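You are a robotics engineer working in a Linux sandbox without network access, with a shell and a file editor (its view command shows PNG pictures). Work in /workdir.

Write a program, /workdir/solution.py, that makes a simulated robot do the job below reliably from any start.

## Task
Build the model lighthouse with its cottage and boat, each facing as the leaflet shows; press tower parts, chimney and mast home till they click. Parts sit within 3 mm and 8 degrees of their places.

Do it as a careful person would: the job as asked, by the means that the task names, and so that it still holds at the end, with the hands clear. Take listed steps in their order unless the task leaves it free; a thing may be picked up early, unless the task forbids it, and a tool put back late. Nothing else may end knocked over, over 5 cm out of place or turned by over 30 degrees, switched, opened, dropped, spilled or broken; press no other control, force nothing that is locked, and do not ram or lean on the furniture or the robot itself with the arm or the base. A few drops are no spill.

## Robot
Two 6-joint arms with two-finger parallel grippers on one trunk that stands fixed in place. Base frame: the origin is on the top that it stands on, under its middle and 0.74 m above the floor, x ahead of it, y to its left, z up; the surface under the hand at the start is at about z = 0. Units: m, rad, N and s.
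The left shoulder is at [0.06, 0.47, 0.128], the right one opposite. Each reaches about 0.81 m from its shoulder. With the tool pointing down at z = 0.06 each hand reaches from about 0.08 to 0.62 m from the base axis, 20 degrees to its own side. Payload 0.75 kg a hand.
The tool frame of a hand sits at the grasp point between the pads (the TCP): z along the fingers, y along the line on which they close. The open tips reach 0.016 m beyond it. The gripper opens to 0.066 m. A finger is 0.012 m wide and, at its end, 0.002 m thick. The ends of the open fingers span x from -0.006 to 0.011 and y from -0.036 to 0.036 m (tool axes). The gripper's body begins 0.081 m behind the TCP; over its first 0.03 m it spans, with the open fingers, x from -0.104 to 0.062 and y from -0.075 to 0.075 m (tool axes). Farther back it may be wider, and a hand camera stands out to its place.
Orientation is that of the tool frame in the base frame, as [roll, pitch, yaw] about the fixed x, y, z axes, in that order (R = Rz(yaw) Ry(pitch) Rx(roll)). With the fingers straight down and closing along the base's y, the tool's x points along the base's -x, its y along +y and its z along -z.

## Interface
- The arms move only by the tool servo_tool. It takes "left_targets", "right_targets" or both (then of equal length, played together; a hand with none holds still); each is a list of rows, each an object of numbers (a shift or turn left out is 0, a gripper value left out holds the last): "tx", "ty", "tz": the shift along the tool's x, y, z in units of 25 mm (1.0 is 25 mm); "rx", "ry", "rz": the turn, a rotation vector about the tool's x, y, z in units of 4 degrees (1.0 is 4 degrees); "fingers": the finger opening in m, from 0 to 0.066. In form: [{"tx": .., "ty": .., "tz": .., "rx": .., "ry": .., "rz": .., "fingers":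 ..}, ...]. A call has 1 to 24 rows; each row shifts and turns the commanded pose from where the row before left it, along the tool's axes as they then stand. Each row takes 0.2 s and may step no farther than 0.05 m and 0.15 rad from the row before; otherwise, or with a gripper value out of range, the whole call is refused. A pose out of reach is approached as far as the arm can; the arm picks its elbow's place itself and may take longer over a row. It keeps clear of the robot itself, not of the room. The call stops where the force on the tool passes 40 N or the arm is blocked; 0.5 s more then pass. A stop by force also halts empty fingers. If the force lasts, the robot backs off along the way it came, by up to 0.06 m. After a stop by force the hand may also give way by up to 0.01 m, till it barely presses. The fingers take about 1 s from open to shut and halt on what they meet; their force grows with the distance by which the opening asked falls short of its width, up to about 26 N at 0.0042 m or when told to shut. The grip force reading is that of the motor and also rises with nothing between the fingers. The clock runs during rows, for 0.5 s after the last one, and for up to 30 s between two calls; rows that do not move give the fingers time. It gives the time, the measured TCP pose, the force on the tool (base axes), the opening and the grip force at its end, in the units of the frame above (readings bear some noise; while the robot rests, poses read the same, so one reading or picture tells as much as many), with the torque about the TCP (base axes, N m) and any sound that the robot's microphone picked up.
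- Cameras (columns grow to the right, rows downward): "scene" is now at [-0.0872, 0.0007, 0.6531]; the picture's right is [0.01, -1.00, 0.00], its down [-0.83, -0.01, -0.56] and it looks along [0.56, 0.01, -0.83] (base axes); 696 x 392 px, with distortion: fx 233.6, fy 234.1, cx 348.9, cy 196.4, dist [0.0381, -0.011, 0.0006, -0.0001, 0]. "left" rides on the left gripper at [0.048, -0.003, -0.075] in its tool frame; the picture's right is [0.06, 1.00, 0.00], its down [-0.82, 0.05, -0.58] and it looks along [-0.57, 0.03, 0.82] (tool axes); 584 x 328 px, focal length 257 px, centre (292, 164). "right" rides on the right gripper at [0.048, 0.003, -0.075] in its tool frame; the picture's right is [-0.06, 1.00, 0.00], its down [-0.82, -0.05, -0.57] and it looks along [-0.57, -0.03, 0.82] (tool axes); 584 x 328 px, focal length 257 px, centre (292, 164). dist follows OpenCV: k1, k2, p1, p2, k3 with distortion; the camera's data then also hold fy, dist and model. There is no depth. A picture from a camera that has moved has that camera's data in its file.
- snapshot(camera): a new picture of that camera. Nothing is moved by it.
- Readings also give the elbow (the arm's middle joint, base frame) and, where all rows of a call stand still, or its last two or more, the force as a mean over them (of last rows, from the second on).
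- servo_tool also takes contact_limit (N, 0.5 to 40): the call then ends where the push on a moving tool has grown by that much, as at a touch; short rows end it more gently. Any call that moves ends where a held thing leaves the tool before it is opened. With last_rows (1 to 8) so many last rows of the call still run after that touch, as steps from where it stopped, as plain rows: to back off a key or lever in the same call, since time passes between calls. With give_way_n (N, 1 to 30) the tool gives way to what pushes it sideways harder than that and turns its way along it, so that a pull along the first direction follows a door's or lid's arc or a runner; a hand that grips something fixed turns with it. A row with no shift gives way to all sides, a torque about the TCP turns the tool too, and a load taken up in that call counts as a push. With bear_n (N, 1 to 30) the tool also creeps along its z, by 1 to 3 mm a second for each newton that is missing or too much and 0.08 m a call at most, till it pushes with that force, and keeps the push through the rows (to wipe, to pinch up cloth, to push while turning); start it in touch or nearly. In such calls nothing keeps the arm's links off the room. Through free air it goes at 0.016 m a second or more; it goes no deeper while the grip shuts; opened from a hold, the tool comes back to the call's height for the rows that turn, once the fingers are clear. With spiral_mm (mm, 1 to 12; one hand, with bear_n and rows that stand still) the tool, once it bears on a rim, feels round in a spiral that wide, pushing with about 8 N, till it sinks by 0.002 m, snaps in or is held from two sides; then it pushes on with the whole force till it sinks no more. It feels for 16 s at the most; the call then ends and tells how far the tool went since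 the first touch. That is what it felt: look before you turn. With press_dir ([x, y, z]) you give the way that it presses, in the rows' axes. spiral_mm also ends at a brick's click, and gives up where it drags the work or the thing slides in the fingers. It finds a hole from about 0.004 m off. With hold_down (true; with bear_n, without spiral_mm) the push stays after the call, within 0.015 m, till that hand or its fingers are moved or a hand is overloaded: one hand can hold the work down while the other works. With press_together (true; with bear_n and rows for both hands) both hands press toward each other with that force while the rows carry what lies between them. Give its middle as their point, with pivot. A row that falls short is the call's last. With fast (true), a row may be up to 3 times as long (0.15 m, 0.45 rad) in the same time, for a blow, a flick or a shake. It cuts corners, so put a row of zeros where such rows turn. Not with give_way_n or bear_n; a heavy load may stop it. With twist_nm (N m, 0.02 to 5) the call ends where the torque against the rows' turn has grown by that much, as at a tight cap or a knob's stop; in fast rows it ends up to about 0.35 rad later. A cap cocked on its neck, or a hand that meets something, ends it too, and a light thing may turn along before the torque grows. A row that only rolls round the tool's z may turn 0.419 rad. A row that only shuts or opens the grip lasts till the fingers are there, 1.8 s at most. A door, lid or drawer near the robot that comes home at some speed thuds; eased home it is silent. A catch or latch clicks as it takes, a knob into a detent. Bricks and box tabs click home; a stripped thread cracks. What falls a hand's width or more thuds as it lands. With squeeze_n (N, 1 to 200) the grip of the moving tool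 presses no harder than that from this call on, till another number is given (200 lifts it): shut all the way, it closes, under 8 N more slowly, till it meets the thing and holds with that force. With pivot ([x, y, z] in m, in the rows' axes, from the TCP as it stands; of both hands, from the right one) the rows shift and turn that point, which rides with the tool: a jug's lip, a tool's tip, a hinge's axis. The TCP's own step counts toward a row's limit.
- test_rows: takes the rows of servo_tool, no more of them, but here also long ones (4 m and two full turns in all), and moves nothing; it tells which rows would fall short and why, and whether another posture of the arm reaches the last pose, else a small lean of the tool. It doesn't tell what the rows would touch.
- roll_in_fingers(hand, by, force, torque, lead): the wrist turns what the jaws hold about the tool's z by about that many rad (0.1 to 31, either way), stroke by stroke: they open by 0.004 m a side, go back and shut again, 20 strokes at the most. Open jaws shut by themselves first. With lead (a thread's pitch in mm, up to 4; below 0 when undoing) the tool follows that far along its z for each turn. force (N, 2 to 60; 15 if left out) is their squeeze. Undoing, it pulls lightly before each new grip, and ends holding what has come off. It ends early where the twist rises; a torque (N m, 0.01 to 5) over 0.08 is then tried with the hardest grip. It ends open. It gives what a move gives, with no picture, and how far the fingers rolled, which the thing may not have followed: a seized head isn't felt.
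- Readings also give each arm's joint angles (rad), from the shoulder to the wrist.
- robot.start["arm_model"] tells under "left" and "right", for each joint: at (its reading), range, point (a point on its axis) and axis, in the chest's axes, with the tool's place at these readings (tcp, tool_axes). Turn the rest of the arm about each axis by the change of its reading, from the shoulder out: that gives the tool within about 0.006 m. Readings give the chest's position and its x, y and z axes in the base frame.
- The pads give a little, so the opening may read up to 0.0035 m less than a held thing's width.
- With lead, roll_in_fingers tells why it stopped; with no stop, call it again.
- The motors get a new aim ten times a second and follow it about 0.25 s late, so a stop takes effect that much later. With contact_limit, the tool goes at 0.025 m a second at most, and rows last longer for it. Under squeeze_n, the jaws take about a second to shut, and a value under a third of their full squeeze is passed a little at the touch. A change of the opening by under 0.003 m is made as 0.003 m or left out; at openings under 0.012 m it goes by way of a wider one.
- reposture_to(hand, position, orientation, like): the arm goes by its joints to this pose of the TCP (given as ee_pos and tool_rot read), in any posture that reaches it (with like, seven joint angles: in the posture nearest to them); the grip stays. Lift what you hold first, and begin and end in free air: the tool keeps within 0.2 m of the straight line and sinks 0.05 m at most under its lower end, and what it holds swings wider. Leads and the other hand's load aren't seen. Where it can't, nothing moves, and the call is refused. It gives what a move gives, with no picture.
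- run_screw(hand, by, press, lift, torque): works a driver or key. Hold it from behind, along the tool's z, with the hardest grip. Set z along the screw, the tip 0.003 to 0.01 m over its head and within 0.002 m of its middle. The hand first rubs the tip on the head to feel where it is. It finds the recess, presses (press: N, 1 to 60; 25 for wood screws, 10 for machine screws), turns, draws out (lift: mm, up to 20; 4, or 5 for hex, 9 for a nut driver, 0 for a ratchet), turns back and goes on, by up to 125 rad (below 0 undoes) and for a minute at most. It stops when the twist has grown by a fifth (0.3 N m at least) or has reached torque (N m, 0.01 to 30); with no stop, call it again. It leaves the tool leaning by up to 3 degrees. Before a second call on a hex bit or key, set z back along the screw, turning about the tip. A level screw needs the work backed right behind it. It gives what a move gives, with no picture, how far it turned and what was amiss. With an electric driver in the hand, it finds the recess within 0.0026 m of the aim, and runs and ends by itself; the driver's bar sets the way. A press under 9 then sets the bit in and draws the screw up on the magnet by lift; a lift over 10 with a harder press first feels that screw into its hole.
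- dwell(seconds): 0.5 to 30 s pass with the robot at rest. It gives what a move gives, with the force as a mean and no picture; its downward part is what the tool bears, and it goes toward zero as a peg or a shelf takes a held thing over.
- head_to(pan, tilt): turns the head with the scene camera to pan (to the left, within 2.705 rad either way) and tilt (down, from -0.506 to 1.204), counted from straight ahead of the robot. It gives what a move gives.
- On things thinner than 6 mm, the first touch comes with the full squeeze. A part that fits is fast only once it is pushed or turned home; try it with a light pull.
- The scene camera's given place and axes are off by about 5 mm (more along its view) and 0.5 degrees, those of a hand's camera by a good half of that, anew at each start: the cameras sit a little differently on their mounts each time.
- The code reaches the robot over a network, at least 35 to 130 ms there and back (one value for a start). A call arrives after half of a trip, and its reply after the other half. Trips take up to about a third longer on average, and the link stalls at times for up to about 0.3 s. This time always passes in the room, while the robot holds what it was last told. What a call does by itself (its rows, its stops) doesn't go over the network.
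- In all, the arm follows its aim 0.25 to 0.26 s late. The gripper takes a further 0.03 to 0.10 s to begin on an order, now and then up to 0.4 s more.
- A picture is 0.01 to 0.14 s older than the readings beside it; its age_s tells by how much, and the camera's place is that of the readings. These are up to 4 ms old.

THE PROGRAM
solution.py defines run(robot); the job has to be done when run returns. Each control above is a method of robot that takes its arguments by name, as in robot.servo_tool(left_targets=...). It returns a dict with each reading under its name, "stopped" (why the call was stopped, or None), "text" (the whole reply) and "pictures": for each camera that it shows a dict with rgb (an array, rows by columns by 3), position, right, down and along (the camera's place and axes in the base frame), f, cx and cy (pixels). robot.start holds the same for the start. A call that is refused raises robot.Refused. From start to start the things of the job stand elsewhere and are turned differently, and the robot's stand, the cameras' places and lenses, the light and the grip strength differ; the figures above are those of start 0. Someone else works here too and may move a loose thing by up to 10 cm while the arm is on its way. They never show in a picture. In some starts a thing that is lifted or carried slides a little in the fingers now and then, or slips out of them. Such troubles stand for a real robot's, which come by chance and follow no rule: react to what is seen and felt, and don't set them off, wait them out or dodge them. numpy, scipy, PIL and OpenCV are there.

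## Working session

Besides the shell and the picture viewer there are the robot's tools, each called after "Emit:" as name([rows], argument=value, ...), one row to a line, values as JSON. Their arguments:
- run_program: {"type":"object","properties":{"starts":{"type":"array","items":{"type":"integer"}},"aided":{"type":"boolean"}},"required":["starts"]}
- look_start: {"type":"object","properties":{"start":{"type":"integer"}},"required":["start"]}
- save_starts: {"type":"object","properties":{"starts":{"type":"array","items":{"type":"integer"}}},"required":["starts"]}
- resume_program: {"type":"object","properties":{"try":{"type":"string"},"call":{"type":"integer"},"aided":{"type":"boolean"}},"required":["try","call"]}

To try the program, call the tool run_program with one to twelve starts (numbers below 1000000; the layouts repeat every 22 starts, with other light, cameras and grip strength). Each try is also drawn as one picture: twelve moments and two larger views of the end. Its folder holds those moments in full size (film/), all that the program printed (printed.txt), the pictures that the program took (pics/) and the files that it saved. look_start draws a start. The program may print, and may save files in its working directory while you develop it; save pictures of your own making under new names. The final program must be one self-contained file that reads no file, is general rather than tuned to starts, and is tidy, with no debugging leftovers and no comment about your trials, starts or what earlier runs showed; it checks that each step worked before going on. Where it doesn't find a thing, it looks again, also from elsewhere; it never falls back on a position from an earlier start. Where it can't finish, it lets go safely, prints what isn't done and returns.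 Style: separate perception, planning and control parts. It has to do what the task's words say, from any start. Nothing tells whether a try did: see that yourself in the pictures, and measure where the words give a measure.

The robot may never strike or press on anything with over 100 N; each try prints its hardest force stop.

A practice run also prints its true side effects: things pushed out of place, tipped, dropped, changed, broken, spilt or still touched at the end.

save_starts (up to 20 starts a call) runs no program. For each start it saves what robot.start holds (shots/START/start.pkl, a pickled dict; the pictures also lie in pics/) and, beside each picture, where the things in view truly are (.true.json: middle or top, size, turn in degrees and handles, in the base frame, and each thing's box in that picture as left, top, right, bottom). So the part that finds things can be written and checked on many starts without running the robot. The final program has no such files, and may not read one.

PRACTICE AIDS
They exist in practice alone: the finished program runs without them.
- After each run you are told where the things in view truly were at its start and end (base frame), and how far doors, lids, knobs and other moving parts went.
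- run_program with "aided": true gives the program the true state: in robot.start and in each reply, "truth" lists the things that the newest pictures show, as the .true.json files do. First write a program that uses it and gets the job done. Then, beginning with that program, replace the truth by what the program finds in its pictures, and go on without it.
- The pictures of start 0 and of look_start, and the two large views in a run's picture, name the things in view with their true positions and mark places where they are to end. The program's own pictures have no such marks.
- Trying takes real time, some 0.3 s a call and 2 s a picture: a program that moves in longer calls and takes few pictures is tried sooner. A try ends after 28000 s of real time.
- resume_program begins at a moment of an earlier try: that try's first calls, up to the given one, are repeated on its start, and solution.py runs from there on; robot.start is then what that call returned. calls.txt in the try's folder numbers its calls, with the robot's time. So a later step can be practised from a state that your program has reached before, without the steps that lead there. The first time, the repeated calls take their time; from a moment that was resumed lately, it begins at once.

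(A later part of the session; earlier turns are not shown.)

```bash
cd /workdir && wc -l src/*.py && ls runs | tail -8 && cat src/90_job.py
```

```text
    31 src/00_head.py
    74 src/10_frames.py
   323 src/20_shapes.py
    67 src/30_kin.py
   308 src/40_vision.py
   156 src/50_belief.py
   244 src/55_world.py
   185 src/58_search.py
   171 src/60_room.py
   294 src/64_holds.py
   158 src/70_arm.py
   247 src/80_scout.py
   281 src/85_hands.py
   135 src/90_job.py
  2674 total
025_start2
026_start2
027_start2
028_start2
029_start1
029_start2
029_start3
029_start5
# ======================================================================================
# Control: the job
# ======================================================================================

MOST_STEPS = 14    # for one part


class Job:
    def __init__(self, robot):
        self.robot, self.world = robot, World(robot.start)
        self.arms = {side: Arm(robot, self.world, side) for side in SIDES}
        self.scout = Scout(robot, self.world, self.arms)
        self.handler, self.failed, self.steps = None, {kind: [] for kind in PARTS}, Counter()
        self.unheard = 0    # joints that wouldn't click, however they were pressed

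    def pending(self):
        return [kind for kind in PARTS if kind not in [thing.kind for thing in self.world.fitted()]]

    def attempt(self, action, *arguments):
        """Tells whether an action worked, and gets clear if it didn't."""
        try:
            action(*arguments)
            return True
        except (Trouble, self.robot.Refused, np.linalg.LinAlgError) as trouble:
            print(f"Trying again: {trouble}")
            if self.handler is not None:
                self.failed[self.handler.thing.kind].append(self.handler.move)
                with suppress(Trouble, self.robot.Refused):
                    self.handler.back_off()
            return False

    def prepare(self):
        for action in (self.brace, self.scout.survey_table, self.scout.take_stock):
            if not any(self.attempt(action) for _ in range(3)):
                raise GiveUp("the kit can't be made out")

    def brace(self):
        for arm in self.arms.values():
            arm.sync(arm.tool.joints + LAG_RESTING)

    def build(self):
        while self.pending():
            kind = self.pending()[0]
            self.step(kind)
            if kind not in self.pending():
                self.secure(self.world.things[kind.name])
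            if not self.pending():
                self.attempt(self.scout.review)

    def step(self, kind):
        self.steps[kind] += 1
        if self.steps[kind] > MOST_STEPS:
            raise GiveUp(f"the {kind.name} can't be got into its place")
        self.attempt(self.advance, kind)

    def advance(self, kind):
        """Takes a part one move toward its place."""
        world, scout, handler = self.world, self.scout, self.handler
        if handler is not None and handler.holding():
            scout.find_fixtures()
            return self.put_away()
        self.handler = None
        scout.find_fixtures()
        if kind.name in world.things and world.things[kind.name].suspect:
            scout.inspect(world.things[kind.name])
        scout.find_missing()
        thing = world.things[kind.name]
        if thing.parent is not None and (world.sits(thing) or world.clicked(thing)):
            return scout.accept(thing)
        covered = any(other.parent is thing for other in world.present())
        if covered or (world.on_peg(thing) and self.steps[kind] % 3):
            return self.press_again(thing, PRESSES[0])
        if thing.parent is None and not thing.examined and (kind.facings > 1 or not thing.upright() or self.steps[kind] > 1):
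            scout.examine(thing)
            scout.find_missing()
        self.carry(thing)

    def carry(self, thing):
        self.world.clicks += min(self.world.undone(), 0)
        handler = self.handler = Handler(self.scout, plan_move(self.world, thing, self.failed[thing.kind]))
        handler.grasp()
        handler.lift()
        if handler.move.final:
            handler.move = plan_onward(self.world, handler.move, True)
        handler.fit() if handler.move.final else handler.set_down()

    def press_again(self, thing, most):
        self.handler = None
        self.scout.find_fixtures()
        self.handler = Handler(self.scout, plan_press(self.world, thing, self.failed[thing.kind]))
        self.handler.grasp()
        self.handler.finish(most)

    def secure(self, latest):
        """Presses fitted pieces again as long as a joint is undone. A piece clicks only when it is pressed itself."""
        world = self.world
        fitted = sorted((thing for thing in world.fitted() if thing.kind.clicks),
                        key=lambda thing: (stack(thing.kind)[0] is not stack(latest.kind)[0], thing.kind is PARTS[0]))
        for most in PRESSES[1:]:
            for thing in fitted:
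                if world.undone() > 0 and (thing is latest or world.popped):
                    self.attempt(self.press_again, thing, most)
        self.unheard += max(world.undone(), 0)
        world.clicks, world.popped = world.clicks + max(world.undone(), 0), False

    def wind_up(self):
        """Puts down what is still held, takes the hands away and tells what isn't done."""
        handler = self.handler
        if handler is not None and handler.holding() and not any(self.attempt(self.put_away) for _ in range(2)):
            print(f"The {handler.thing.name} is still in the {handler.arm.side} hand.")
        self.handler = None
        for side in SIDES:
            if not self.world.held(side):
                self.attempt(self.scout.park, side)
        if self.unheard:
            print(f"Not done: {self.unheard} of the joints gave no click.")
        if self.pending():
            print("Not done: " + ", ".join(kind.name for kind in self.pending()) + ".")
        elif not self.unheard:
            print("The model is built.")

    def put_away(self):
        self.handler.move = plan_onward(self.world, self.handler.move, False)
        self.handler.set_down()


def run(robot):
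    job = Job(robot)
    try:
        job.prepare()
        job.build()
    except GiveUp as reason:
        print(f"Giving up: {reason}.")
    finally:
        job.wind_up()
```

```bash
cd /workdir && cat src/85_hands.py
```

```text
# ======================================================================================
# Control: picking, fitting and pressing
# ======================================================================================

SLIPS = (spread(3 * MM, 7 * DEG), spread(7 * MM, 18 * DEG))    # so far a piece may have slid in the fingers
EMPTY = 0.0015    # fingers that shut to this opening hold nothing
TOUCH, PRESSES = 9, (27, 30, 33)        # the greatest forces for trying a piece on its peg and for pressing it home
ALOFT = 0.12      # from this height on, a small push from the side undoes the joints of the tower


def untried(misses):
    """Where a peg most likely is, from where it is thought to be, after it has been missed at these places."""
    places = np.mgrid[-4:4.1:0.25, -4:4.1:0.25].reshape(2, -1).T * MM
    nearness = np.exp(-(norm(places - np.reshape(misses, (-1, 1, 2))) / (1.3 * MM)) ** 2)
    return places[(np.log(1 - 0.7 * nearness).sum(0) - 0.5 * (norm(places) / (1.5 * MM)) ** 2).argmax()]


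class Handler:
    """Carries out one move."""

    def __init__(self, scout, move):
        self.scout, self.world, self.move = scout, scout.world, move
        self.arm, self.thing = scout.arms[move.side], move.thing
        self.width = None     # the opening when the piece was gripped
        self.close = False    # the fingers are down among the things

    def holding(self):
        return self.thing.parent is self.arm.tool

    def opening(self):
        return self.world.openings[self.arm.side]

    def joints(self, tool, shift=0):
        joints = self.arm.tool.joints_for(shifted(tool, shift))
        if not np.isfinite(joints).all():
            raise Trouble(f"the {self.arm.side} arm can't reach so far")
        return joints

    def glide(self, tool, start, end, steps):
        """Creeps along a line of shifts from a pose that may change as more becomes known."""
        self.close = True
        for shift in np.linspace(start, end, steps + 1)[1:]:
            self.arm.creep(self.joints(tool(), shift))

    def draw_back(self, fitting):
        arm = self.arm
        start = arm.tool.at(arm.aim)
        over, clear = approach(self.thing.kind, start, fitting)
        if np.isfinite([arm.tool.joints_for(shifted(start, shift)) for shift in (over, clear)]).all():
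            self.glide(lambda: start, 0 * over, over, 4)
            arm.follow([self.joints(start, clear)], 0.012)
        else:
            arm.follow([arm.aim - (0, 0.08, 0, 0, 0, 0)], 0.008)
        self.close = False

    def watch(self, things, shifted_by):
        """Takes a look, making sure that the loose things around are still where they were."""
        shot = self.scout.look(self.arm, things, shifted_by)
        for thing in self.scout.audit(shot):
            raise Trouble(f"the {thing.name} isn't where it was")
        return shot

    def watch_resting(self):
        thing = self.thing
        self.watch(self.scout.landmarks(thing.middle(), thing) + [thing], {thing: resting_doubt(thing.kind, thing.placed(), 4 * MM, 8 * DEG)})

    def watch_held(self, others=(), shifted_by=()):
        """Looks at how the fingers have the piece, and at other things."""
        thing = self.thing
        if abs(self.opening() - self.width) > 2.5 * MM:
            raise Trouble(f"the fingers no longer hold the {thing.name} properly")
        self.world.loosen(thing, spread(0.15 * MM, 0.25 * DEG))
        shot = self.watch([thing, *others], {thing: SLIPS[0], **dict(shifted_by)})
        if shot.qualities.get(thing.name, 1) < GOOD_FIT and (self.world.sight(shot, thing, SLIPS[1]) or 0) < POOR_FIT:
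            raise Trouble(f"the {thing.name} doesn't show where the fingers should have it")

    def grasp_pose(self):
        return self.thing.placed() @ self.move.hold.tool

    def grasp(self):
        arm, thing = self.scout.call(self.move.side), self.thing
        thing.pose = self.move.source if thing.parent is None else inverse(thing.parent.placed()) @ self.move.source
        over, clear = approach(thing.kind, self.grasp_pose(), False)
        arm.grip(opening_for(self.move.hold.width))
        arm.travel(self.joints(self.grasp_pose(), clear))
        for start, end, steps in ((clear, (clear + over) / 2, 2), ((clear + over) / 2, over, 3), (over, 3 * MM * UP, 4)):
            self.watch_resting()
            self.glide(self.grasp_pose, start, end, steps)
        self.watch_resting()
        self.close_in()

    def close_in(self):
        """Brings the open fingers the last bit to the piece, and shuts them."""
        arm, thing, hold = self.arm, self.thing, self.move.hold
        for _ in range(5):
            arm.creep(self.joints(self.grasp_pose()))
            if norm(arm.error()) < 1.2 * MM:
                break
        if norm(arm.error()) > 4 * MM:
            raise Trouble(f"the fingers don't get down to the {thing.name}")
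        arm.grip(0)
        self.width, thing.examined = self.opening(), False
        if not max(hold.width - 0.004 if hold.exact else 0.005, EMPTY) < self.width < hold.width + 0.003:
            raise Trouble(f"the fingers don't get hold of the {thing.name}")
        self.take_hold()

    def lift(self):
        self.draw_back(self.thing.kind.rise > self.thing.kind.depth)
        self.watch_held()

    def take_hold(self):
        """Enters that the piece has been drawn between the pads and now rides with the tool."""
        world, thing, tool, hold = self.world, self.thing, self.arm.tool, self.move.hold
        centre, across, pose = tool.placed()[:3, 3], tool.placed()[:3, 1], thing.placed()
        noise = spread(0.5 * MM, (1.5 if hold.exact else 15) * DEG)
        noise[:3, :3] += np.outer(across, across) * (2 * MM) ** 2
        world.belief.attach(thing, tool, noise)
        if hold.exact:
            row = np.r_[across, np.cross(pose[:3, :3] @ hold.contact, across)]
            middle = shifted(pose, across * ((centre - apply(pose, hold.contact)) @ across))
            world.belief.measure(thing, tool, middle, np.outer(row, row) / (0.3 * MM) ** 2)

    def let_go(self, fitting):
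        """Opens the fingers, leaving the piece in its seat or on the ground."""
        arm, thing = self.arm, self.thing
        arm.relax()
        if fitting:
            self.world.reseat(thing, 0, spread(0.8 * MM, 1.5 * DEG))
        else:
            self.world.belief.attach(thing, None, spread(0.5 * MM, DEG))
        thing.suspect = fitting
        arm.grip(opening_for(self.move.hold.width, fitting))

    def back_off(self):
        """Gets clear after trouble. A piece that is no longer between the fingers is lost."""
        arm, thing = self.arm, self.thing
        arm.relax()
        if self.holding() and (thing.home or self.world.clicked(thing) or self.world.on_peg(thing)):
            self.let_go(True)
        elif self.holding():
            arm.grip(0)
            if self.opening() < EMPTY:
                self.world.belief.attach(thing, None, spread(MM, DEG))
                thing.lost, thing.suspect = True, self.move.final and norm(self.world.misfit(thing)[:2]) < 0.03
        elif self.close:
            arm.grip(max(opening_for(self.move.hold.width), self.opening()))
        if self.close:
            self.draw_back(True)

    def lower(self, stroke, point, aim, done):
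        """Lowers a point of the piece onto an aim, and on till done or till it stands firmly on something."""
        force = 0
        for _ in range(20):
            before = point()
            if done() or force > TOUCH:
                break
            if before[2] > aim[2] + 0.7 * MM and force <= 3:
                stroke.steer(0.5 * np.r_[aim[:2] - stroke.landing(before, aim[2]), 0])
            stroke.push(force, max(force - 3, 0))
            force = force + 3 if point()[2] > before[2] - 0.7 * MM else max(force - 3, 0)

    def set_down(self):
        """Puts the piece on the table or a tray."""
        arm, thing, target, hold = self.arm, self.thing, self.move.target, self.move.hold

        def tool():
            pose = target @ (inverse(thing.pose) if hold.exact else hold.tool)
            lowest = apply(pose @ thing.pose, thing.kind.mesh.hull)[:, 2].min()
            return shifted(pose, UP * (self.world.floor(target[None, :3, 3])[0] - lowest))

        over, clear = approach(thing.kind, tool(), False)
        arm.travel(self.joints(tool(), clear))
        self.scout.look(arm, [thing] + self.scout.landmarks(target[:3, 3], thing), {thing: SLIPS[0]})
        self.glide(tool, clear, over, 4)
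        self.glide(tool, over, 6 * MM * UP, 3)

        def point():
            return (arm.tool.placed() - tool())[:3, 3]

        self.lower(Stroke(arm), point, np.zeros(3), lambda: point()[2] < -8 * MM)
        self.let_go(False)
        self.draw_back(False)

    def surroundings(self):
        """The island, what the piece goes onto and the other fitted pieces around."""
        below = [self.world.things[kind.name] for kind in stack(self.thing.kind)[-2::-1]]
        return [self.world.things["island"], *below[:3], *[other for other in self.world.near(self.thing.middle(), 0.1) if other.home][:3]]

    def watch_fit(self):
        island = self.world.things["island"]
        self.watch_held(self.surroundings(), {island: resting_doubt(island.kind, island.placed(), 3 * MM, 1.5 * DEG)})

    def miss(self):
        return self.world.misfit(self.thing)[:3]

    def fit(self):
        """Takes the piece over its peg and tries it on, looking again after a few tries; then finishes it."""
        thing, world, kind, misses = self.thing, self.world, self.thing.kind, []
        seat, aloft = inverse(world.seat(kind)) @ self.move.target, world.seat(kind)[2, 3] > ALOFT

        def tool():
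            return world.seat(kind) @ seat @ inverse(thing.pose)

        over, clear = approach(kind, tool(), True)
        hover = UP * (kind.depth + 6) * MM
        self.arm.travel(self.joints(tool(), clear))
        self.watch_fit()
        self.glide(tool, clear, over, 4)
        for _ in range(4):
            self.watch_fit()
            self.glide(tool, over, hover, int(norm(over - hover) / (4 * MM)) + 1)
            self.watch_fit()
            if self.try_on(misses):
                if aloft and kind.clicks and not world.clicked(thing):
                    self.grip_afresh()
                return self.finish(0 if aloft and not kind.clicks else PRESSES[0])
            self.arm.relax()
            self.glide(tool, hover, over, 2)
        raise Trouble(f"the {thing.name} doesn't go onto its peg")

    def try_on(self, misses):
        """Lowers the piece a few times, each time where its peg most likely is. Tells whether it has gone on."""
        stroke, depth = Stroke(self.arm), self.thing.kind.depth * MM

        def entered():
            return self.world.clicked(self.thing) or self.miss()[2] < depth - 3.3 * MM

        for _ in range(3):
            self.lower(stroke, self.miss, np.r_[untried(misses), depth], entered)
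            if entered():
                return True
            misses.append(self.miss()[:2])
            stroke.steer(0.7 * np.r_[untried(misses) - misses[-1], 0])
            for effort in (1, 1, 2, 2, 3):
                if self.miss()[2] < depth + 2 * MM:
                    stroke.lift(effort)
        return False

    def finish(self, most):
        """Presses the piece home with no more than a force, lets go and looks whether it sits."""
        world, thing = self.world, self.thing
        if most:
            self.press(most if thing.kind.clicks else TOUCH)
            self.arm.relax()
        self.let_go(True)
        self.draw_back(True)
        shows = self.watch_fitted()
        if not (world.clicked(thing) or (shows and world.sits(thing))):
            raise Trouble(f"the {thing.name} doesn't sit in its place")
        self.scout.accept(thing)

    def watch_fitted(self):
        """Looks at the piece that has been let go. Tells whether it shows."""
        island = self.world.things["island"]
        doubts = {self.thing: SLIPS[0], island: resting_doubt(island.kind, island.placed(), 3 * MM, 1.5 * DEG)}
        return self.thing not in self.scout.look(self.arm, self.surroundings() + [self.thing], doubts).absent

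    def grip_afresh(self):
        """Lets the piece settle on its peg and grips it again, free of strain."""
        self.let_go(True)
        if not (self.watch_fitted() and self.world.on_peg(self.thing)):
            raise Trouble(f"the {self.thing.name} hasn't stayed on its peg")
        self.close_in()

    def press(self, most):
        """Pushes straight down, harder step by step till it clicks or the pads slide."""
        stroke, start = Stroke(self.arm), self.miss()
        stroke.stay, last = self.arm.tool.joints + LAG_RESTING, start
        with suppress(Trouble):
            for force in range(3, most + 1, 3):
                for _ in range(4):
                    if self.world.clicked(self.thing) or self.arm.force() > 36:
                        return
                    stroke.push(force, force + 1)
                    now = self.miss()
                    sunk, aside, last = last[2] - now[2], (now - start) * (1, 1, 0), now
                    if now[2] < -4.5 * MM or (force > 15 and now[2] < -1.5 * MM and sunk > 1.2 * MM):
                        return
                    stroke.steer(-sunk * UP - 0.7 * unit(aside) * max(norm(aside) - 0.3 * MM, 0))
                    if norm(aside) < 1.2 * MM and sunk < 1.5 * MM:
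                        break
```

```bash
cd /workdir && cat src/00_head.py src/10_frames.py src/20_shapes.py
```

```text
"""Builds the model lighthouse, its cottage and its boat on the island.

Geometry    frames, the shapes of the kit and the kinematics of the arms
Perception  finds things in pictures and keeps a joint estimate of things, arms and cameras
Planning    chooses grasps, regrasps, viewpoints and collision-free paths
Control     moves the soft arms accurately, picks, fits, presses and checks each part

Lengths are in metres and angles in radians, except in the shapes, which are drawn in millimetres.
"""
from collections import Counter
from contextlib import suppress
from dataclasses import dataclass, field
from functools import lru_cache

import cv2
import numpy as np
from scipy.sparse.csgraph import dijkstra
from scipy.spatial import ConvexHull
from scipy.spatial.transform import Rotation

MM = 0.001
DEG = np.pi / 180
UP = np.array([0.0, 0.0, 1.0])


class Trouble(Exception):
    """A step did not work."""


class GiveUp(Exception):
    """The job can't be finished."""
# ======================================================================================
# Geometry: frames
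# ======================================================================================

def turn(axis, angle):
    """Rotation matrices about the x (0), y (1) or z (2) axis."""
    angle = np.asarray(angle, float)
    i, j = (axis + 1) % 3, (axis + 2) % 3
    out = np.zeros(angle.shape + (3, 3))
    out[..., axis, axis] = 1
    out[..., i, i] = out[..., j, j] = np.cos(angle)
    out[..., j, i] = np.sin(angle)
    out[..., i, j] = -out[..., j, i]
    return out


def frame(position=(0, 0, 0), rotation=np.eye(3)):
    position = np.asarray(position, float)
    out = np.zeros(np.broadcast_shapes(position.shape[:-1], rotation.shape[:-2]) + (4, 4))
    out[..., :3, :3], out[..., :3, 3], out[..., 3, 3] = rotation, position, 1
    return out


def inverse(pose):
    back = np.swapaxes(pose[..., :3, :3], -1, -2)
    return frame(-(back @ pose[..., :3, 3:])[..., 0], back)


def apply(pose, points):
    return np.asarray(points, float) @ np.swapaxes(pose[..., :3, :3], -1, -2) + (
        pose[:3, 3] if pose.ndim == 2 else pose[..., None, :3, 3])


def shifted(pose, shift):
    return frame(pose[..., :3, 3] + shift, pose[..., :3, :3])


def nudge(pose, step):
    """The pose shifted by step[:3] and turned about its own origin by the rotation vector step[3:]."""
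    return frame(pose[:3, 3] + step[:3], cv2.Rodrigues(np.array(step[3:], float))[0] @ pose[:3, :3])


def difference(goal, pose):
    """The step that nudges pose to goal."""
    return np.r_[goal[:3, 3] - pose[:3, 3], Rotation.from_matrix(goal[:3, :3] @ pose[:3, :3].T).as_rotvec()]


def lever(offset):
    """Carries a small step of a rigid body over to a point of it that lies at offset."""
    x, y, z = offset
    out = np.eye(6)
    out[:3, 3:] = [[0, z, -y], [-z, 0, x], [y, -x, 0]]
    return out


def norm(vectors):
    return np.linalg.norm(vectors, axis=-1)


def unit(vectors):
    return vectors / np.maximum(norm(vectors)[..., None], 1e-12)


def heading(pose):
    return np.arctan2(pose[1, 0], pose[0, 0])


def wrap(angle):
    return (angle + np.pi) % (2 * np.pi) - np.pi


def spread(shift, angle):
    """A 6 x 6 covariance from the standard deviations of shift and angle (numbers or triples)."""
    return np.diag(np.r_[np.ones(3) * shift, np.ones(3) * angle] ** 2)
# ======================================================================================
# Geometry: shapes (millimetres)
# ======================================================================================

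PALETTE = {    # logarithms of red / green, blue / green and brightness: their means, then their deviations
    "none": (0, 0, 4.4, 0.7, 0.6, 0.9),
    "table": (0.30, -0.37, 4.58, 0.04, 0.06, 0.25), "tray": (-0.03, 0.03, 4.57, 0.035, 0.03, 0.22),
    "white": (0.08, -0.10, 4.93, 0.05, 0.06, 0.3), "wood": (0.15, -0.19, 5.0, 0.05, 0.07, 0.3),
    "red": (1.4, -0.5, 3.6, 0.5, 0.3, 0.55), "black": (0, 0.02, 3.6, 0.07, 0.07, 0.33),
    "glass": (0, -0.02, 5.05, 0.04, 0.05, 0.17), "yellow": (0.26, -1.2, 4.4, 0.07, 0.45, 0.45),
    "brass": (0.31, -1.0, 4.2, 0.1, 0.35, 0.4), "slate": (0.02, -0.01, 4.05, 0.06, 0.05, 0.3),
    "teal": (-0.8, 0, 3.8, 0.4, 0.06, 0.35), "brown": (0.36, -0.3, 3.6, 0.12, 0.15, 0.35),
    "clay": (0.68, -0.75, 4.25, 0.12, 0.28, 0.38), "navy": (-0.07, 0.14, 3.6, 0.16, 0.13, 0.35),
    "sea": (-0.49, 0.18, 4.5, 0.14, 0.05, 0.25), "rock": (0.12, -0.17, 4.68, 0.035, 0.04, 0.2),
    "stone": (0.08, -0.09, 4.98, 0.04, 0.04, 0.2), "card": (0.07, -0.11, 4.75, 0.05, 0.07, 0.4)}
MATERIALS = tuple(PALETTE)


def loft(rings, materials):
    """A surface through rings of equally many points, as corners, triangles and their materials."""
    count = len(rings[0])
    if isinstance(materials, str):
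        materials = [materials] * (len(rings) - 1)
    a = (np.arange(len(materials))[:, None] * count + np.arange(count)).ravel()
    b = a - a % count + (a + 1) % count
    paint = np.repeat([MATERIALS.index(name) for name in materials], count)
    return np.vstack(rings), np.r_[np.c_[a, b, b + count], np.c_[a, b + count, a + count]], np.r_[paint, paint]


def level(outline, z):
    return np.c_[np.asarray(outline, float), np.full(len(outline), z)]


def lathe(profile, materials, at=(0, 0), count=36):
    angles = np.arange(count) * 2 * np.pi / count
    return loft([level(np.c_[np.cos(angles), np.sin(angles)] * radius + at, z) for radius, z in profile], materials)


def hub(ring):
    return np.tile(np.mean(ring, 0), (len(ring), 1))


def closed(rings, material):
    return loft([hub(rings[0]), *rings, hub(rings[-1])], material)


def rectangle(width, depth, at=(0, 0)):
    return np.array([(-width, -depth), (width, -depth), (width, depth), (-width, depth)]) / 2 + at


def rounded(width, depth, radius):
    angles = (np.arange(4)[:, None] + np.linspace(0, 1, 5)) * np.pi / 2
    corners = np.array([(1, 1), (-1, 1), (-1, -1), (1, -1)])[:, None] * (width / 2 - radius, depth / 2 - radius)
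    return (np.stack([np.cos(angles), np.sin(angles)], -1) * radius + corners).reshape(-1, 2)


def inset(outline, by):
    along = unit(np.roll(outline, -1, 0) - outline)
    inward = np.c_[-along[:, 1], along[:, 0]]
    mitre = inward + np.roll(inward, 1, 0)
    return outline + by * mitre / (mitre * inward).sum(1, keepdims=True)


def prism(outline, low, high, material, chamfer=0.0, drop=None):
    outline, drop = np.asarray(outline, float), chamfer if drop is None else drop
    return closed([level(outline, low), level(outline, high - drop), level(inset(outline, chamfer), high)], material)


def round_peg(radius, low, high, at=(0, 0), count=32):
    return lathe([(0, low), (radius, low), (radius, high - 2), (radius - 1, high), (0, high)], "wood", at, count)


def square_peg(width, depth, low, high, at=(0, 0)):
    return prism(rectangle(width, depth, at), low, high, "wood", 1.3, 1.9)


def pane(left, right, low, high, y, quarter=0, y_high=None):
    """A painted door or window on the wall that faces -y, turned by so many quarters."""
    y_high = y if y_high is None else y_high
    ring = np.array([(left, y, low), (right, y, low), (right, y_high, high), (left, y_high, high)])
    ring = ring @ turn(2, quarter * np.pi / 2).T
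    return loft([ring, hub(ring)], "navy")


class Mesh:
    """Triangles, and the edges among them that can show in a picture."""

    def __init__(self, pieces, soft=False):
        self.soft = soft    # its edges are rounded, so only the silhouette is of use
        corners, faces, paints, offset = [], [], [], 0
        for points, triangles, paint in pieces:
            _, first, same = np.unique(np.round(points, 6) + 0.0, axis=0, return_index=True, return_inverse=True)
            corners.append(points * MM)
            faces.append(first[same.ravel()][triangles] + offset)
            paints.append(paint)
            offset += len(points)
        self.corners, faces = np.vstack(corners), np.vstack(faces)
        a, b, c = self.corners[faces.T]
        normals = np.cross(b - a, c - a)
        real = norm(normals) > 1e-12
        self.faces, self.normals, self.paint = faces[real], unit(normals[real]), np.concatenate(paints)[real]
        self.areas = norm(normals[real]) / 2
        beside = {}
        for index, face in enumerate(self.faces):
            for pair in zip(face, np.roll(face, 1)):
                beside.setdefault((min(pair), max(pair)), []).append(index)
        sides = np.array([(faces[0], faces[-1]) for faces in beside.values()])
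        flatness = (self.normals[sides[:, 0]] * self.normals[sides[:, 1]]).sum(1)
        crease = (flatness < 0.55) | (np.ptp(self.paint[sides], axis=1) > 0) | (sides[:, 0] == sides[:, 1])
        keep = crease | (flatness < 0.9999)
        self.edges, self.sides, self.crease = np.array(list(beside))[keep], sides[keep], crease[keep]
        self.turned = np.zeros(len(self.edges), bool)    # the edges that look the same however it is turned about its axis
        self.low, self.high = self.corners.min(0), self.corners.max(0)
        self.middle = (self.low + self.high) / 2
        self.radius = norm(self.corners - self.middle).max()
        self.hull = self.corners[ConvexHull(self.corners).vertices]

    def scatter(self, count):
        """Points spread evenly over the surface, with their normals and materials."""
        total = np.cumsum(self.areas)
        face = np.searchsorted(total, (np.arange(count) + 0.5) / count * total[-1])
        shares = np.random.default_rng(0).dirichlet((1.5, 1.5, 1.5), count)
        return (self.corners[self.faces[face]] * shares[..., None]).sum(1), self.normals[face], self.paint[face]


def block(width, depth, low, high, at=(0, 0), radius=0.0, pose=np.eye(4)):
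    """A collision solid: its frame, its half sizes and the radius of its upright edges."""
    middle = frame(np.array([*at, (low + high) / 2]) * MM)
    return pose @ middle, np.array([width, depth, high - low]) / 2 * MM, radius * MM


def drum(radius, low, high, at=(0, 0)):
    return block(2 * radius, 2 * radius, low, high, at, radius)


@dataclass(eq=False)
class Kind:
    """A piece of the kit: how it looks, where it goes and how it can be held."""
    name: str
    mesh: Mesh
    solids: list
    round: bool = False     # it looks the same at every turn about its axis
    on: str = None          # the piece that it goes onto
    seat: tuple = None      # its place in that piece's frame
    depth: float = 0        # how far it slides on
    clicks: bool = False
    grips: tuple = ()       # azimuth of the lean (degrees), width, point of contact, how far behind the fingertips
    fold: int = 1           # in so many turns about its axis it looks and fits the same
    spare_grips: tuple = () # less sure ones, for places that the others don't reach
    facings: int = 1        # in so many turns about its axis only its details tell which way it faces
    rise: float = None      # how high over its seat it comes clear, if that is more than the depth
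    reversible: bool = False    # both its ends are alike
    stand: str = None       # what it comes standing in

    def __post_init__(self):
        self.rise, self.lathed, self.large = self.rise or self.depth, self.round or self.facings > 4, self.mesh.radius > 0.1
        if self.lathed:
            self.mesh.turned = self.mesh.paint[self.mesh.sides[:, 0]] != MATERIALS.index("navy")


ROCK = np.array([(-99.8, 65.6), (-113.7, 39.9), (-111.8, -5.2), (-95.8, -30.2), (-49.1, -33.4), (-22.2, -12.2),
                 (-21.3, -4.3), (29.7, -5.9), (69.6, 6.1), (79.6, 40.1), (61.6, 68.2), (-33.9, 66.5)])
SEA_TOP, ROCK_TOP, TRAY_FLOOR = 16, 30, 4
TOWER_AT, COTTAGE_AT, BOAT_AT = (-66, 18), (26, 34), (62, -43)


def island_kind():
    sea = rectangle(240, 150)
    pieces = [closed([level(inset(sea, 2), 0), level(sea, 2), level(sea, SEA_TOP - 2), level(inset(sea, 2), SEA_TOP)], "sea"),
              loft([level(ROCK, SEA_TOP), level(ROCK, ROCK_TOP - 2), level(inset(ROCK, 1.4), ROCK_TOP),
                    level(ROCK * 0 + (-45, 25), ROCK_TOP)], "rock"),
              square_peg(22, 22, ROCK_TOP, 40, TOWER_AT), square_peg(36, 18, ROCK_TOP, 38, COTTAGE_AT),
              square_peg(26, 11, SEA_TOP, 23, BOAT_AT)]
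    pieces += [prism(rectangle(23, 7.3, (-66, -36.3 - 7.3 * step)), SEA_TOP, 26 - 4 * step, "stone") for step in range(3)]
    return Kind("island", Mesh(pieces), [block(240, 150, 0, SEA_TOP), block(94, 100, 0, ROCK_TOP, (-67, 16), 22),
                                         block(130, 74, 0, ROCK_TOP, (15, 31), 15), block(23, 22, 0, 25, (-66, -43)),
                                         block(22, 22, 0, 40, TOWER_AT), block(36, 18, 0, 38, COTTAGE_AT),
                                         block(26, 11, 0, 23, BOAT_AT)])


def ring_kind(name, material, below, above, peg, on, seat, height=34, door=False):
    pieces = [lathe([(0, 0), (below, 0), (above, height), (0, height)], material, count=40),
              round_peg(peg, height, height + 10)]
    if door:
        pieces.append(pane(-6.2, 6.2, 2, 25, -below - 0.1, y_high=-below + 1.4))
    grips = [(azimuth, below + above, (0, 0, height * 0.55), 13) for azimuth in (range(0, 360, 15) if door else [0])]
    return Kind(name, Mesh(pieces), [drum(below, 0, height / 2), drum((below + above) / 2, 0, height),
                                     drum(peg, 0, height + 10)], not door, on, seat, 10, True, tuple(grips),
                facings=72 if door else 1)


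def tower_kinds():
    gallery = [lathe([(0, 0), (15.5, 0), (17.1, 9), (27, 9), (27, 20.7), (23.8, 20.7), (23.8, 14), (0, 14)], "black", count=40),
               lathe([(12, 14), (12, 20.5), (11, 22), (4, 22), (4, 14), (0, 14)], ["wood"] * 3 + ["black"] * 2)]
    beacon = [lathe([(0, 0), (2.7, 0), (3.7, 1.5), (3.7, 7.5), (7.5, 7.5), (7.5, 21), (4.7, 26), (0, 26)], "yellow", count=24)]
    glass = [lathe([(12, 0), (15.6, 0), (15.6, 38), (12, 38), (12, 0)], "glass", count=40)]
    dome = [lathe([(0, 0), (11, 0), (11, 6.4), (18.5, 6.4), (19, 14), (18, 16), (15, 21), (10.5, 26), (2.4, 29.6),
                   (2.4, 35), (3.8, 35.5), (1.8, 40), (0, 40)], ["red"] * 9 + ["brass"] * 3)]
    return [
        ring_kind("foot", "white", 29, 26.6, 13.4, "island", (*TOWER_AT, ROCK_TOP), 38, door=True),
        ring_kind("wide red ring", "red", 26.2, 24, 12.1, "foot", (0, 0, 38)),
        ring_kind("wide white ring", "white", 24.1, 21.8, 10.3, "wide red ring", (0, 0, 34)),
        ring_kind("narrow red ring", "red", 21.1, 18.9, 9.2, "wide white ring", (0, 0, 34)),
        ring_kind("narrow white ring", "white", 19.1, 17.2, 7.4, "narrow red ring", (0, 0, 34)),
        Kind("gallery", Mesh(gallery), [drum(17, 0, 22), drum(27, 9, 21)], True, "narrow white ring", (0, 0, 34), 10, True,
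             ((0, 54, (0, 0, 15), 8),)),
        Kind("beacon", Mesh(beacon), [drum(3, 0, 8), drum(7.5, 7.5, 26)], True, "gallery", (0, 0, 14.5), 7.5, False,
             ((0, 15, (0, 0, 17.5), 4),), stand="holder"),
        Kind("glass", Mesh(glass), [drum(15.6, 0, 38)], True, "gallery", (0, 0, 14), 8, True, ((0, 31, (0, 0, 25), 12),),
             rise=27, reversible=True),
        Kind("dome", Mesh(dome), [drum(11, 0, 26), drum(19, 6.4, 18), drum(4, 0, 40)], True, "glass", (0, 0, 31.6), 6.4, True,
             ((0, 38, (0, 0, 11.5), 7),))]


def cottage_kinds():
    walls = [prism(rectangle(52, 34), 0, 27.5, "white"), square_peg(32, 16, 27.5, 35), pane(-4.4, 4.4, 0.3, 17.7, -17.1),
             pane(12, 20, 10.5, 19.2, -17.1), pane(-20, -12, 10.5, 19.2, -17.1)]
    gables = [np.array([(x, -20, 0), (x, 20, 0), (x, 20, 8.5), (x, 0, 22.7), (x, -20, 8.5)]) for x in (-28, 28)]
    stack = np.array([(10, -7, 17.7), (24, -7, 17.7), (24, 0, 22.7), (24, 7, 17.7), (10, 7, 17.7), (10, 0, 22.7)])
    roof = [closed(gables, "slate"), closed([stack, level(stack[:, :2], 28.6)], "white"), round_peg(3, 28.6, 38, (17, 0), 16)]
    chimney = [lathe([(3.5, 8), (3.5, 0), (6.3, 0), (6.3, 16), (3.5, 16), (3.5, 8)], ["black"] + ["clay"] * 3 + ["black"], count=24)]
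    return [
        Kind("cottage", Mesh(walls), [block(52, 34, 0, 27.5), block(32, 16, 0, 35)], False, "island", (*COTTAGE_AT, ROCK_TOP),
             8, False, tuple((azimuth, 52 if azimuth % 180 else 34, (0, 0, 17), 11) for azimuth in (0, 90, 180, 270)), facings=2),
        Kind("roof", Mesh(roof), [block(56, 40, 0, 10), block(56, 20, 0, 20), block(14, 14, 0, 28.6, (17, 0)),
                                  drum(3, 0, 38, (17, 0))], False, "cottage", (0, 0, 27.5), 7.5, False,
             tuple((azimuth, 56, (0, 0, 11), 7) if azimuth % 180 else (azimuth, 40, (0, 0, 6), 4) for azimuth in (0, 90, 180, 270)),
             facings=2),
        Kind("chimney", Mesh(chimney), [drum(6.3, 0, 16)], True, "roof", (17, 0, 28.6), 9.4, True, ((0, 12.6, (0, 0, 9), 4.5),),
             reversible=True)]


def boat_kinds():
    side = [(-36, 11), (-22.3, 14), (9.8, 14), (26, 8)]
    plan = np.array([(x, -y) for x, y in side] + [(36, 0)] + side[::-1])
    boat = [loft([level(plan * 0, 0), level(plan, 0), level(plan, 17.5), level(plan * (0.915, 0.86) - (0.3, 0), 17.51),
                  level(plan * 0, 17.51)], ["teal"] * 3 + ["wood"]),
            square_peg(10, 10, 17.5, 24.8, (-19, 0)), round_peg(2.6, 17.5, 27, (13, 0), 16)]
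    wheelhouse = [prism(rectangle(18, 18), 0, 18.5, "yellow"), prism(rectangle(20.4, 20.4), 18.5, 20, "white")]
    wheelhouse += [pane(-5.3, 5.3, 10.2, 14.8, -9.1, quarter) for quarter in range(4)]
    mast = [lathe([(0, 0), (6, 0), (6, 16), (2.5, 16), (1.8, 58.4), (3.2, 61), (1.9, 64), (0, 64)],
                  ["brown"] * 4 + ["red"] * 3, count=20)]
    return [
        Kind("boat", Mesh(boat), [block(56, 28, 0, 17.5, (-8, 0), 5), block(30, 14, 0, 17.5, (21, 0), 7),
                                  block(10, 10, 0, 24.8, (-19, 0)), drum(2.6, 0, 27, (13, 0))], False, "island",
             (*BOAT_AT, SEA_TOP), 7, False, ((0, 28, (-5, 0, 10), 7), (180, 28, (-5, 0, 10), 7)), facings=2,
             spare_grips=tuple((azimuth, 5.2, (13, 0, 23), 2) for azimuth in range(0, 360, 15))),
        Kind("wheelhouse", Mesh(wheelhouse), [block(19, 19, 0, 20)], False, "boat", (-19, 0, 17.5), 7.3, False,
             ((0, 20, (0, 0, 12), 6),), fold=4, spare_grips=((45, 27, (0, 0, 15), 7),)),
        Kind("mast", Mesh(mast), [drum(6, 0, 16), drum(3, 0, 64)], True, "boat", (13, 0, 17.5), 9.5, True,
             ((0, 12, (0, 0, 10), 5),), stand="peg")]


def fixture_kinds():
    tray = [loft([level(rounded(*size), z) for *size, z in [(264, 313, 14, 0), (271, 321, 14, 6), (268, 318, 12.5, 13),
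                                                           (262, 312, 10, 13), (255, 305, 8, 4), (0, 0, 0, 4)]], "tray")]
    rims = [block(8, 321, 0, 13, (x, 0)) for x in (-131.5, 131.5)] + [block(271, 8, 0, 13, (0, y)) for y in (-156.5, 156.5)]
    slope = frame((0, -0.095, 0), turn(0, -30 * DEG))
    board = prism(rectangle(420, 3), 0, 305, "card")
    leaflet = [prism(rectangle(420, 193), 0, 2, "card"), (apply(slope, board[0] * MM) / MM, *board[1:])]
    leaflet += [closed([np.array([(x + side, -92, 2), (x + side, 84, 2), (x + side, 22, 200)]) for side in (-1.5, 1.5)], "card")
                for x in (-126, 126)]
    return [Kind("tray", Mesh(tray, soft=True), [block(262, 312, 0, TRAY_FLOOR), *rims]),
            Kind("leaflet", Mesh(leaflet), [block(420, 4, 0, 305, pose=slope), block(256, 110, 0, 150, (0, 30))]),
            Kind("holder", Mesh([lathe([(0, 0), (9.6, 0), (9.6, 11), (0, 11)], "wood", count=24)]), [drum(9.6, 0, 11)], True),
            Kind("peg", Mesh([round_peg(2.6, 0, 8, count=12)]), [drum(2.6, 0, 8)], True)]


PARTS = tower_kinds() + cottage_kinds() + boat_kinds()    # in the order of the leaflet's steps
KINDS = {kind.name: kind for kind in [island_kind(), *PARTS, *fixture_kinds()]}


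def stack(kind):
    """The pieces from the island up to this one."""
    return [] if kind.on is None else stack(KINDS[kind.on]) + [kind]


def lying(kind, down):
    """The pose of a piece on the ground with this direction of its own pointing down."""
    rotation = turn(1, np.arccos(np.clip(-down[2], -1, 1))) @ turn(2, -np.arctan2(down[1], down[0]))
    return frame(-UP * (kind.mesh.hull @ rotation[2]).min(), rotation)


def distinct(kind, downs, angle):
    """Those of the directions that lie at least an angle apart, allowing for the piece's symmetry."""
    kept = []
    for down in downs:
        if kind.lathed:
            down = np.array([np.hypot(*down[:2]), 0, -abs(down[2]) if kind.reversible else down[2]])
        alike = turn(2, np.arange(kind.fold) * 2 * np.pi / kind.fold) @ down
        if not kept or (alike @ np.transpose(kept)).max() < np.cos(angle):
            kept.append(down)
    return kept


@lru_cache
def rests(kind):
    """The poses in which a piece lies firmly on level ground, upright first."""
    hull = ConvexHull(kind.mesh.hull)
    cones = kind.mesh.hull[hull.simplices] - kind.mesh.middle
    volumes = np.abs(np.linalg.det(cones))
    points = kind.mesh.hull - kind.mesh.middle - volumes @ cones.sum(1) / 4 / volumes.sum()
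    rocked = turn(2, np.arange(12) * 30 * DEG) @ turn(1, 16 * DEG) @ -UP
    downs = sorted(hull.equations[:, :3], key=lambda down: (points @ down).max())
    firm = [down for down in downs
            if (points @ (rocked @ lying(kind, down)[:3, :3]).T).max(0).min() > (points @ down).max() - 0.1 * MM]
    return [lying(kind, down) for down in distinct(kind, [-UP] + firm, 25 * DEG)]


@lru_cache
def tumbles(kind):
    """Poses with every side down, as a piece has that leans on something."""
    heights = np.linspace(-1, 1, 400)
    downs = turn(2, np.arange(400) * 2.4)[:, :, 0] * np.sqrt(1 - heights ** 2)[:, None] + np.outer(heights, UP)
    return [shifted(lying(kind, down), UP * lift) for down in distinct(kind, downs, (15 if kind.lathed else 26) * DEG)
            for lift in (0, 7 * MM)]


def finger_hulls(opening):
    """Convex clouds of points in the tool frame that enclose what a hand's camera sees of its fingers."""
    wedge = [(-2.5, 0, 16), (7.5, 0, 16), (7.5, 1.5, 16), (25, 2, -60), (25, 27, -60), (-14, 2.5, -75), (-14, 90, -75)]
    bar = [(x, y, z) for x, z in ((26, -43), (32, -50), (20, -60)) for y in (6, 30)]
    return [(np.array(cloud) * MM + (0, opening / 2, 0)) * (1, side, 1) for cloud in (wedge, bar) for side in (1, -1)]
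```

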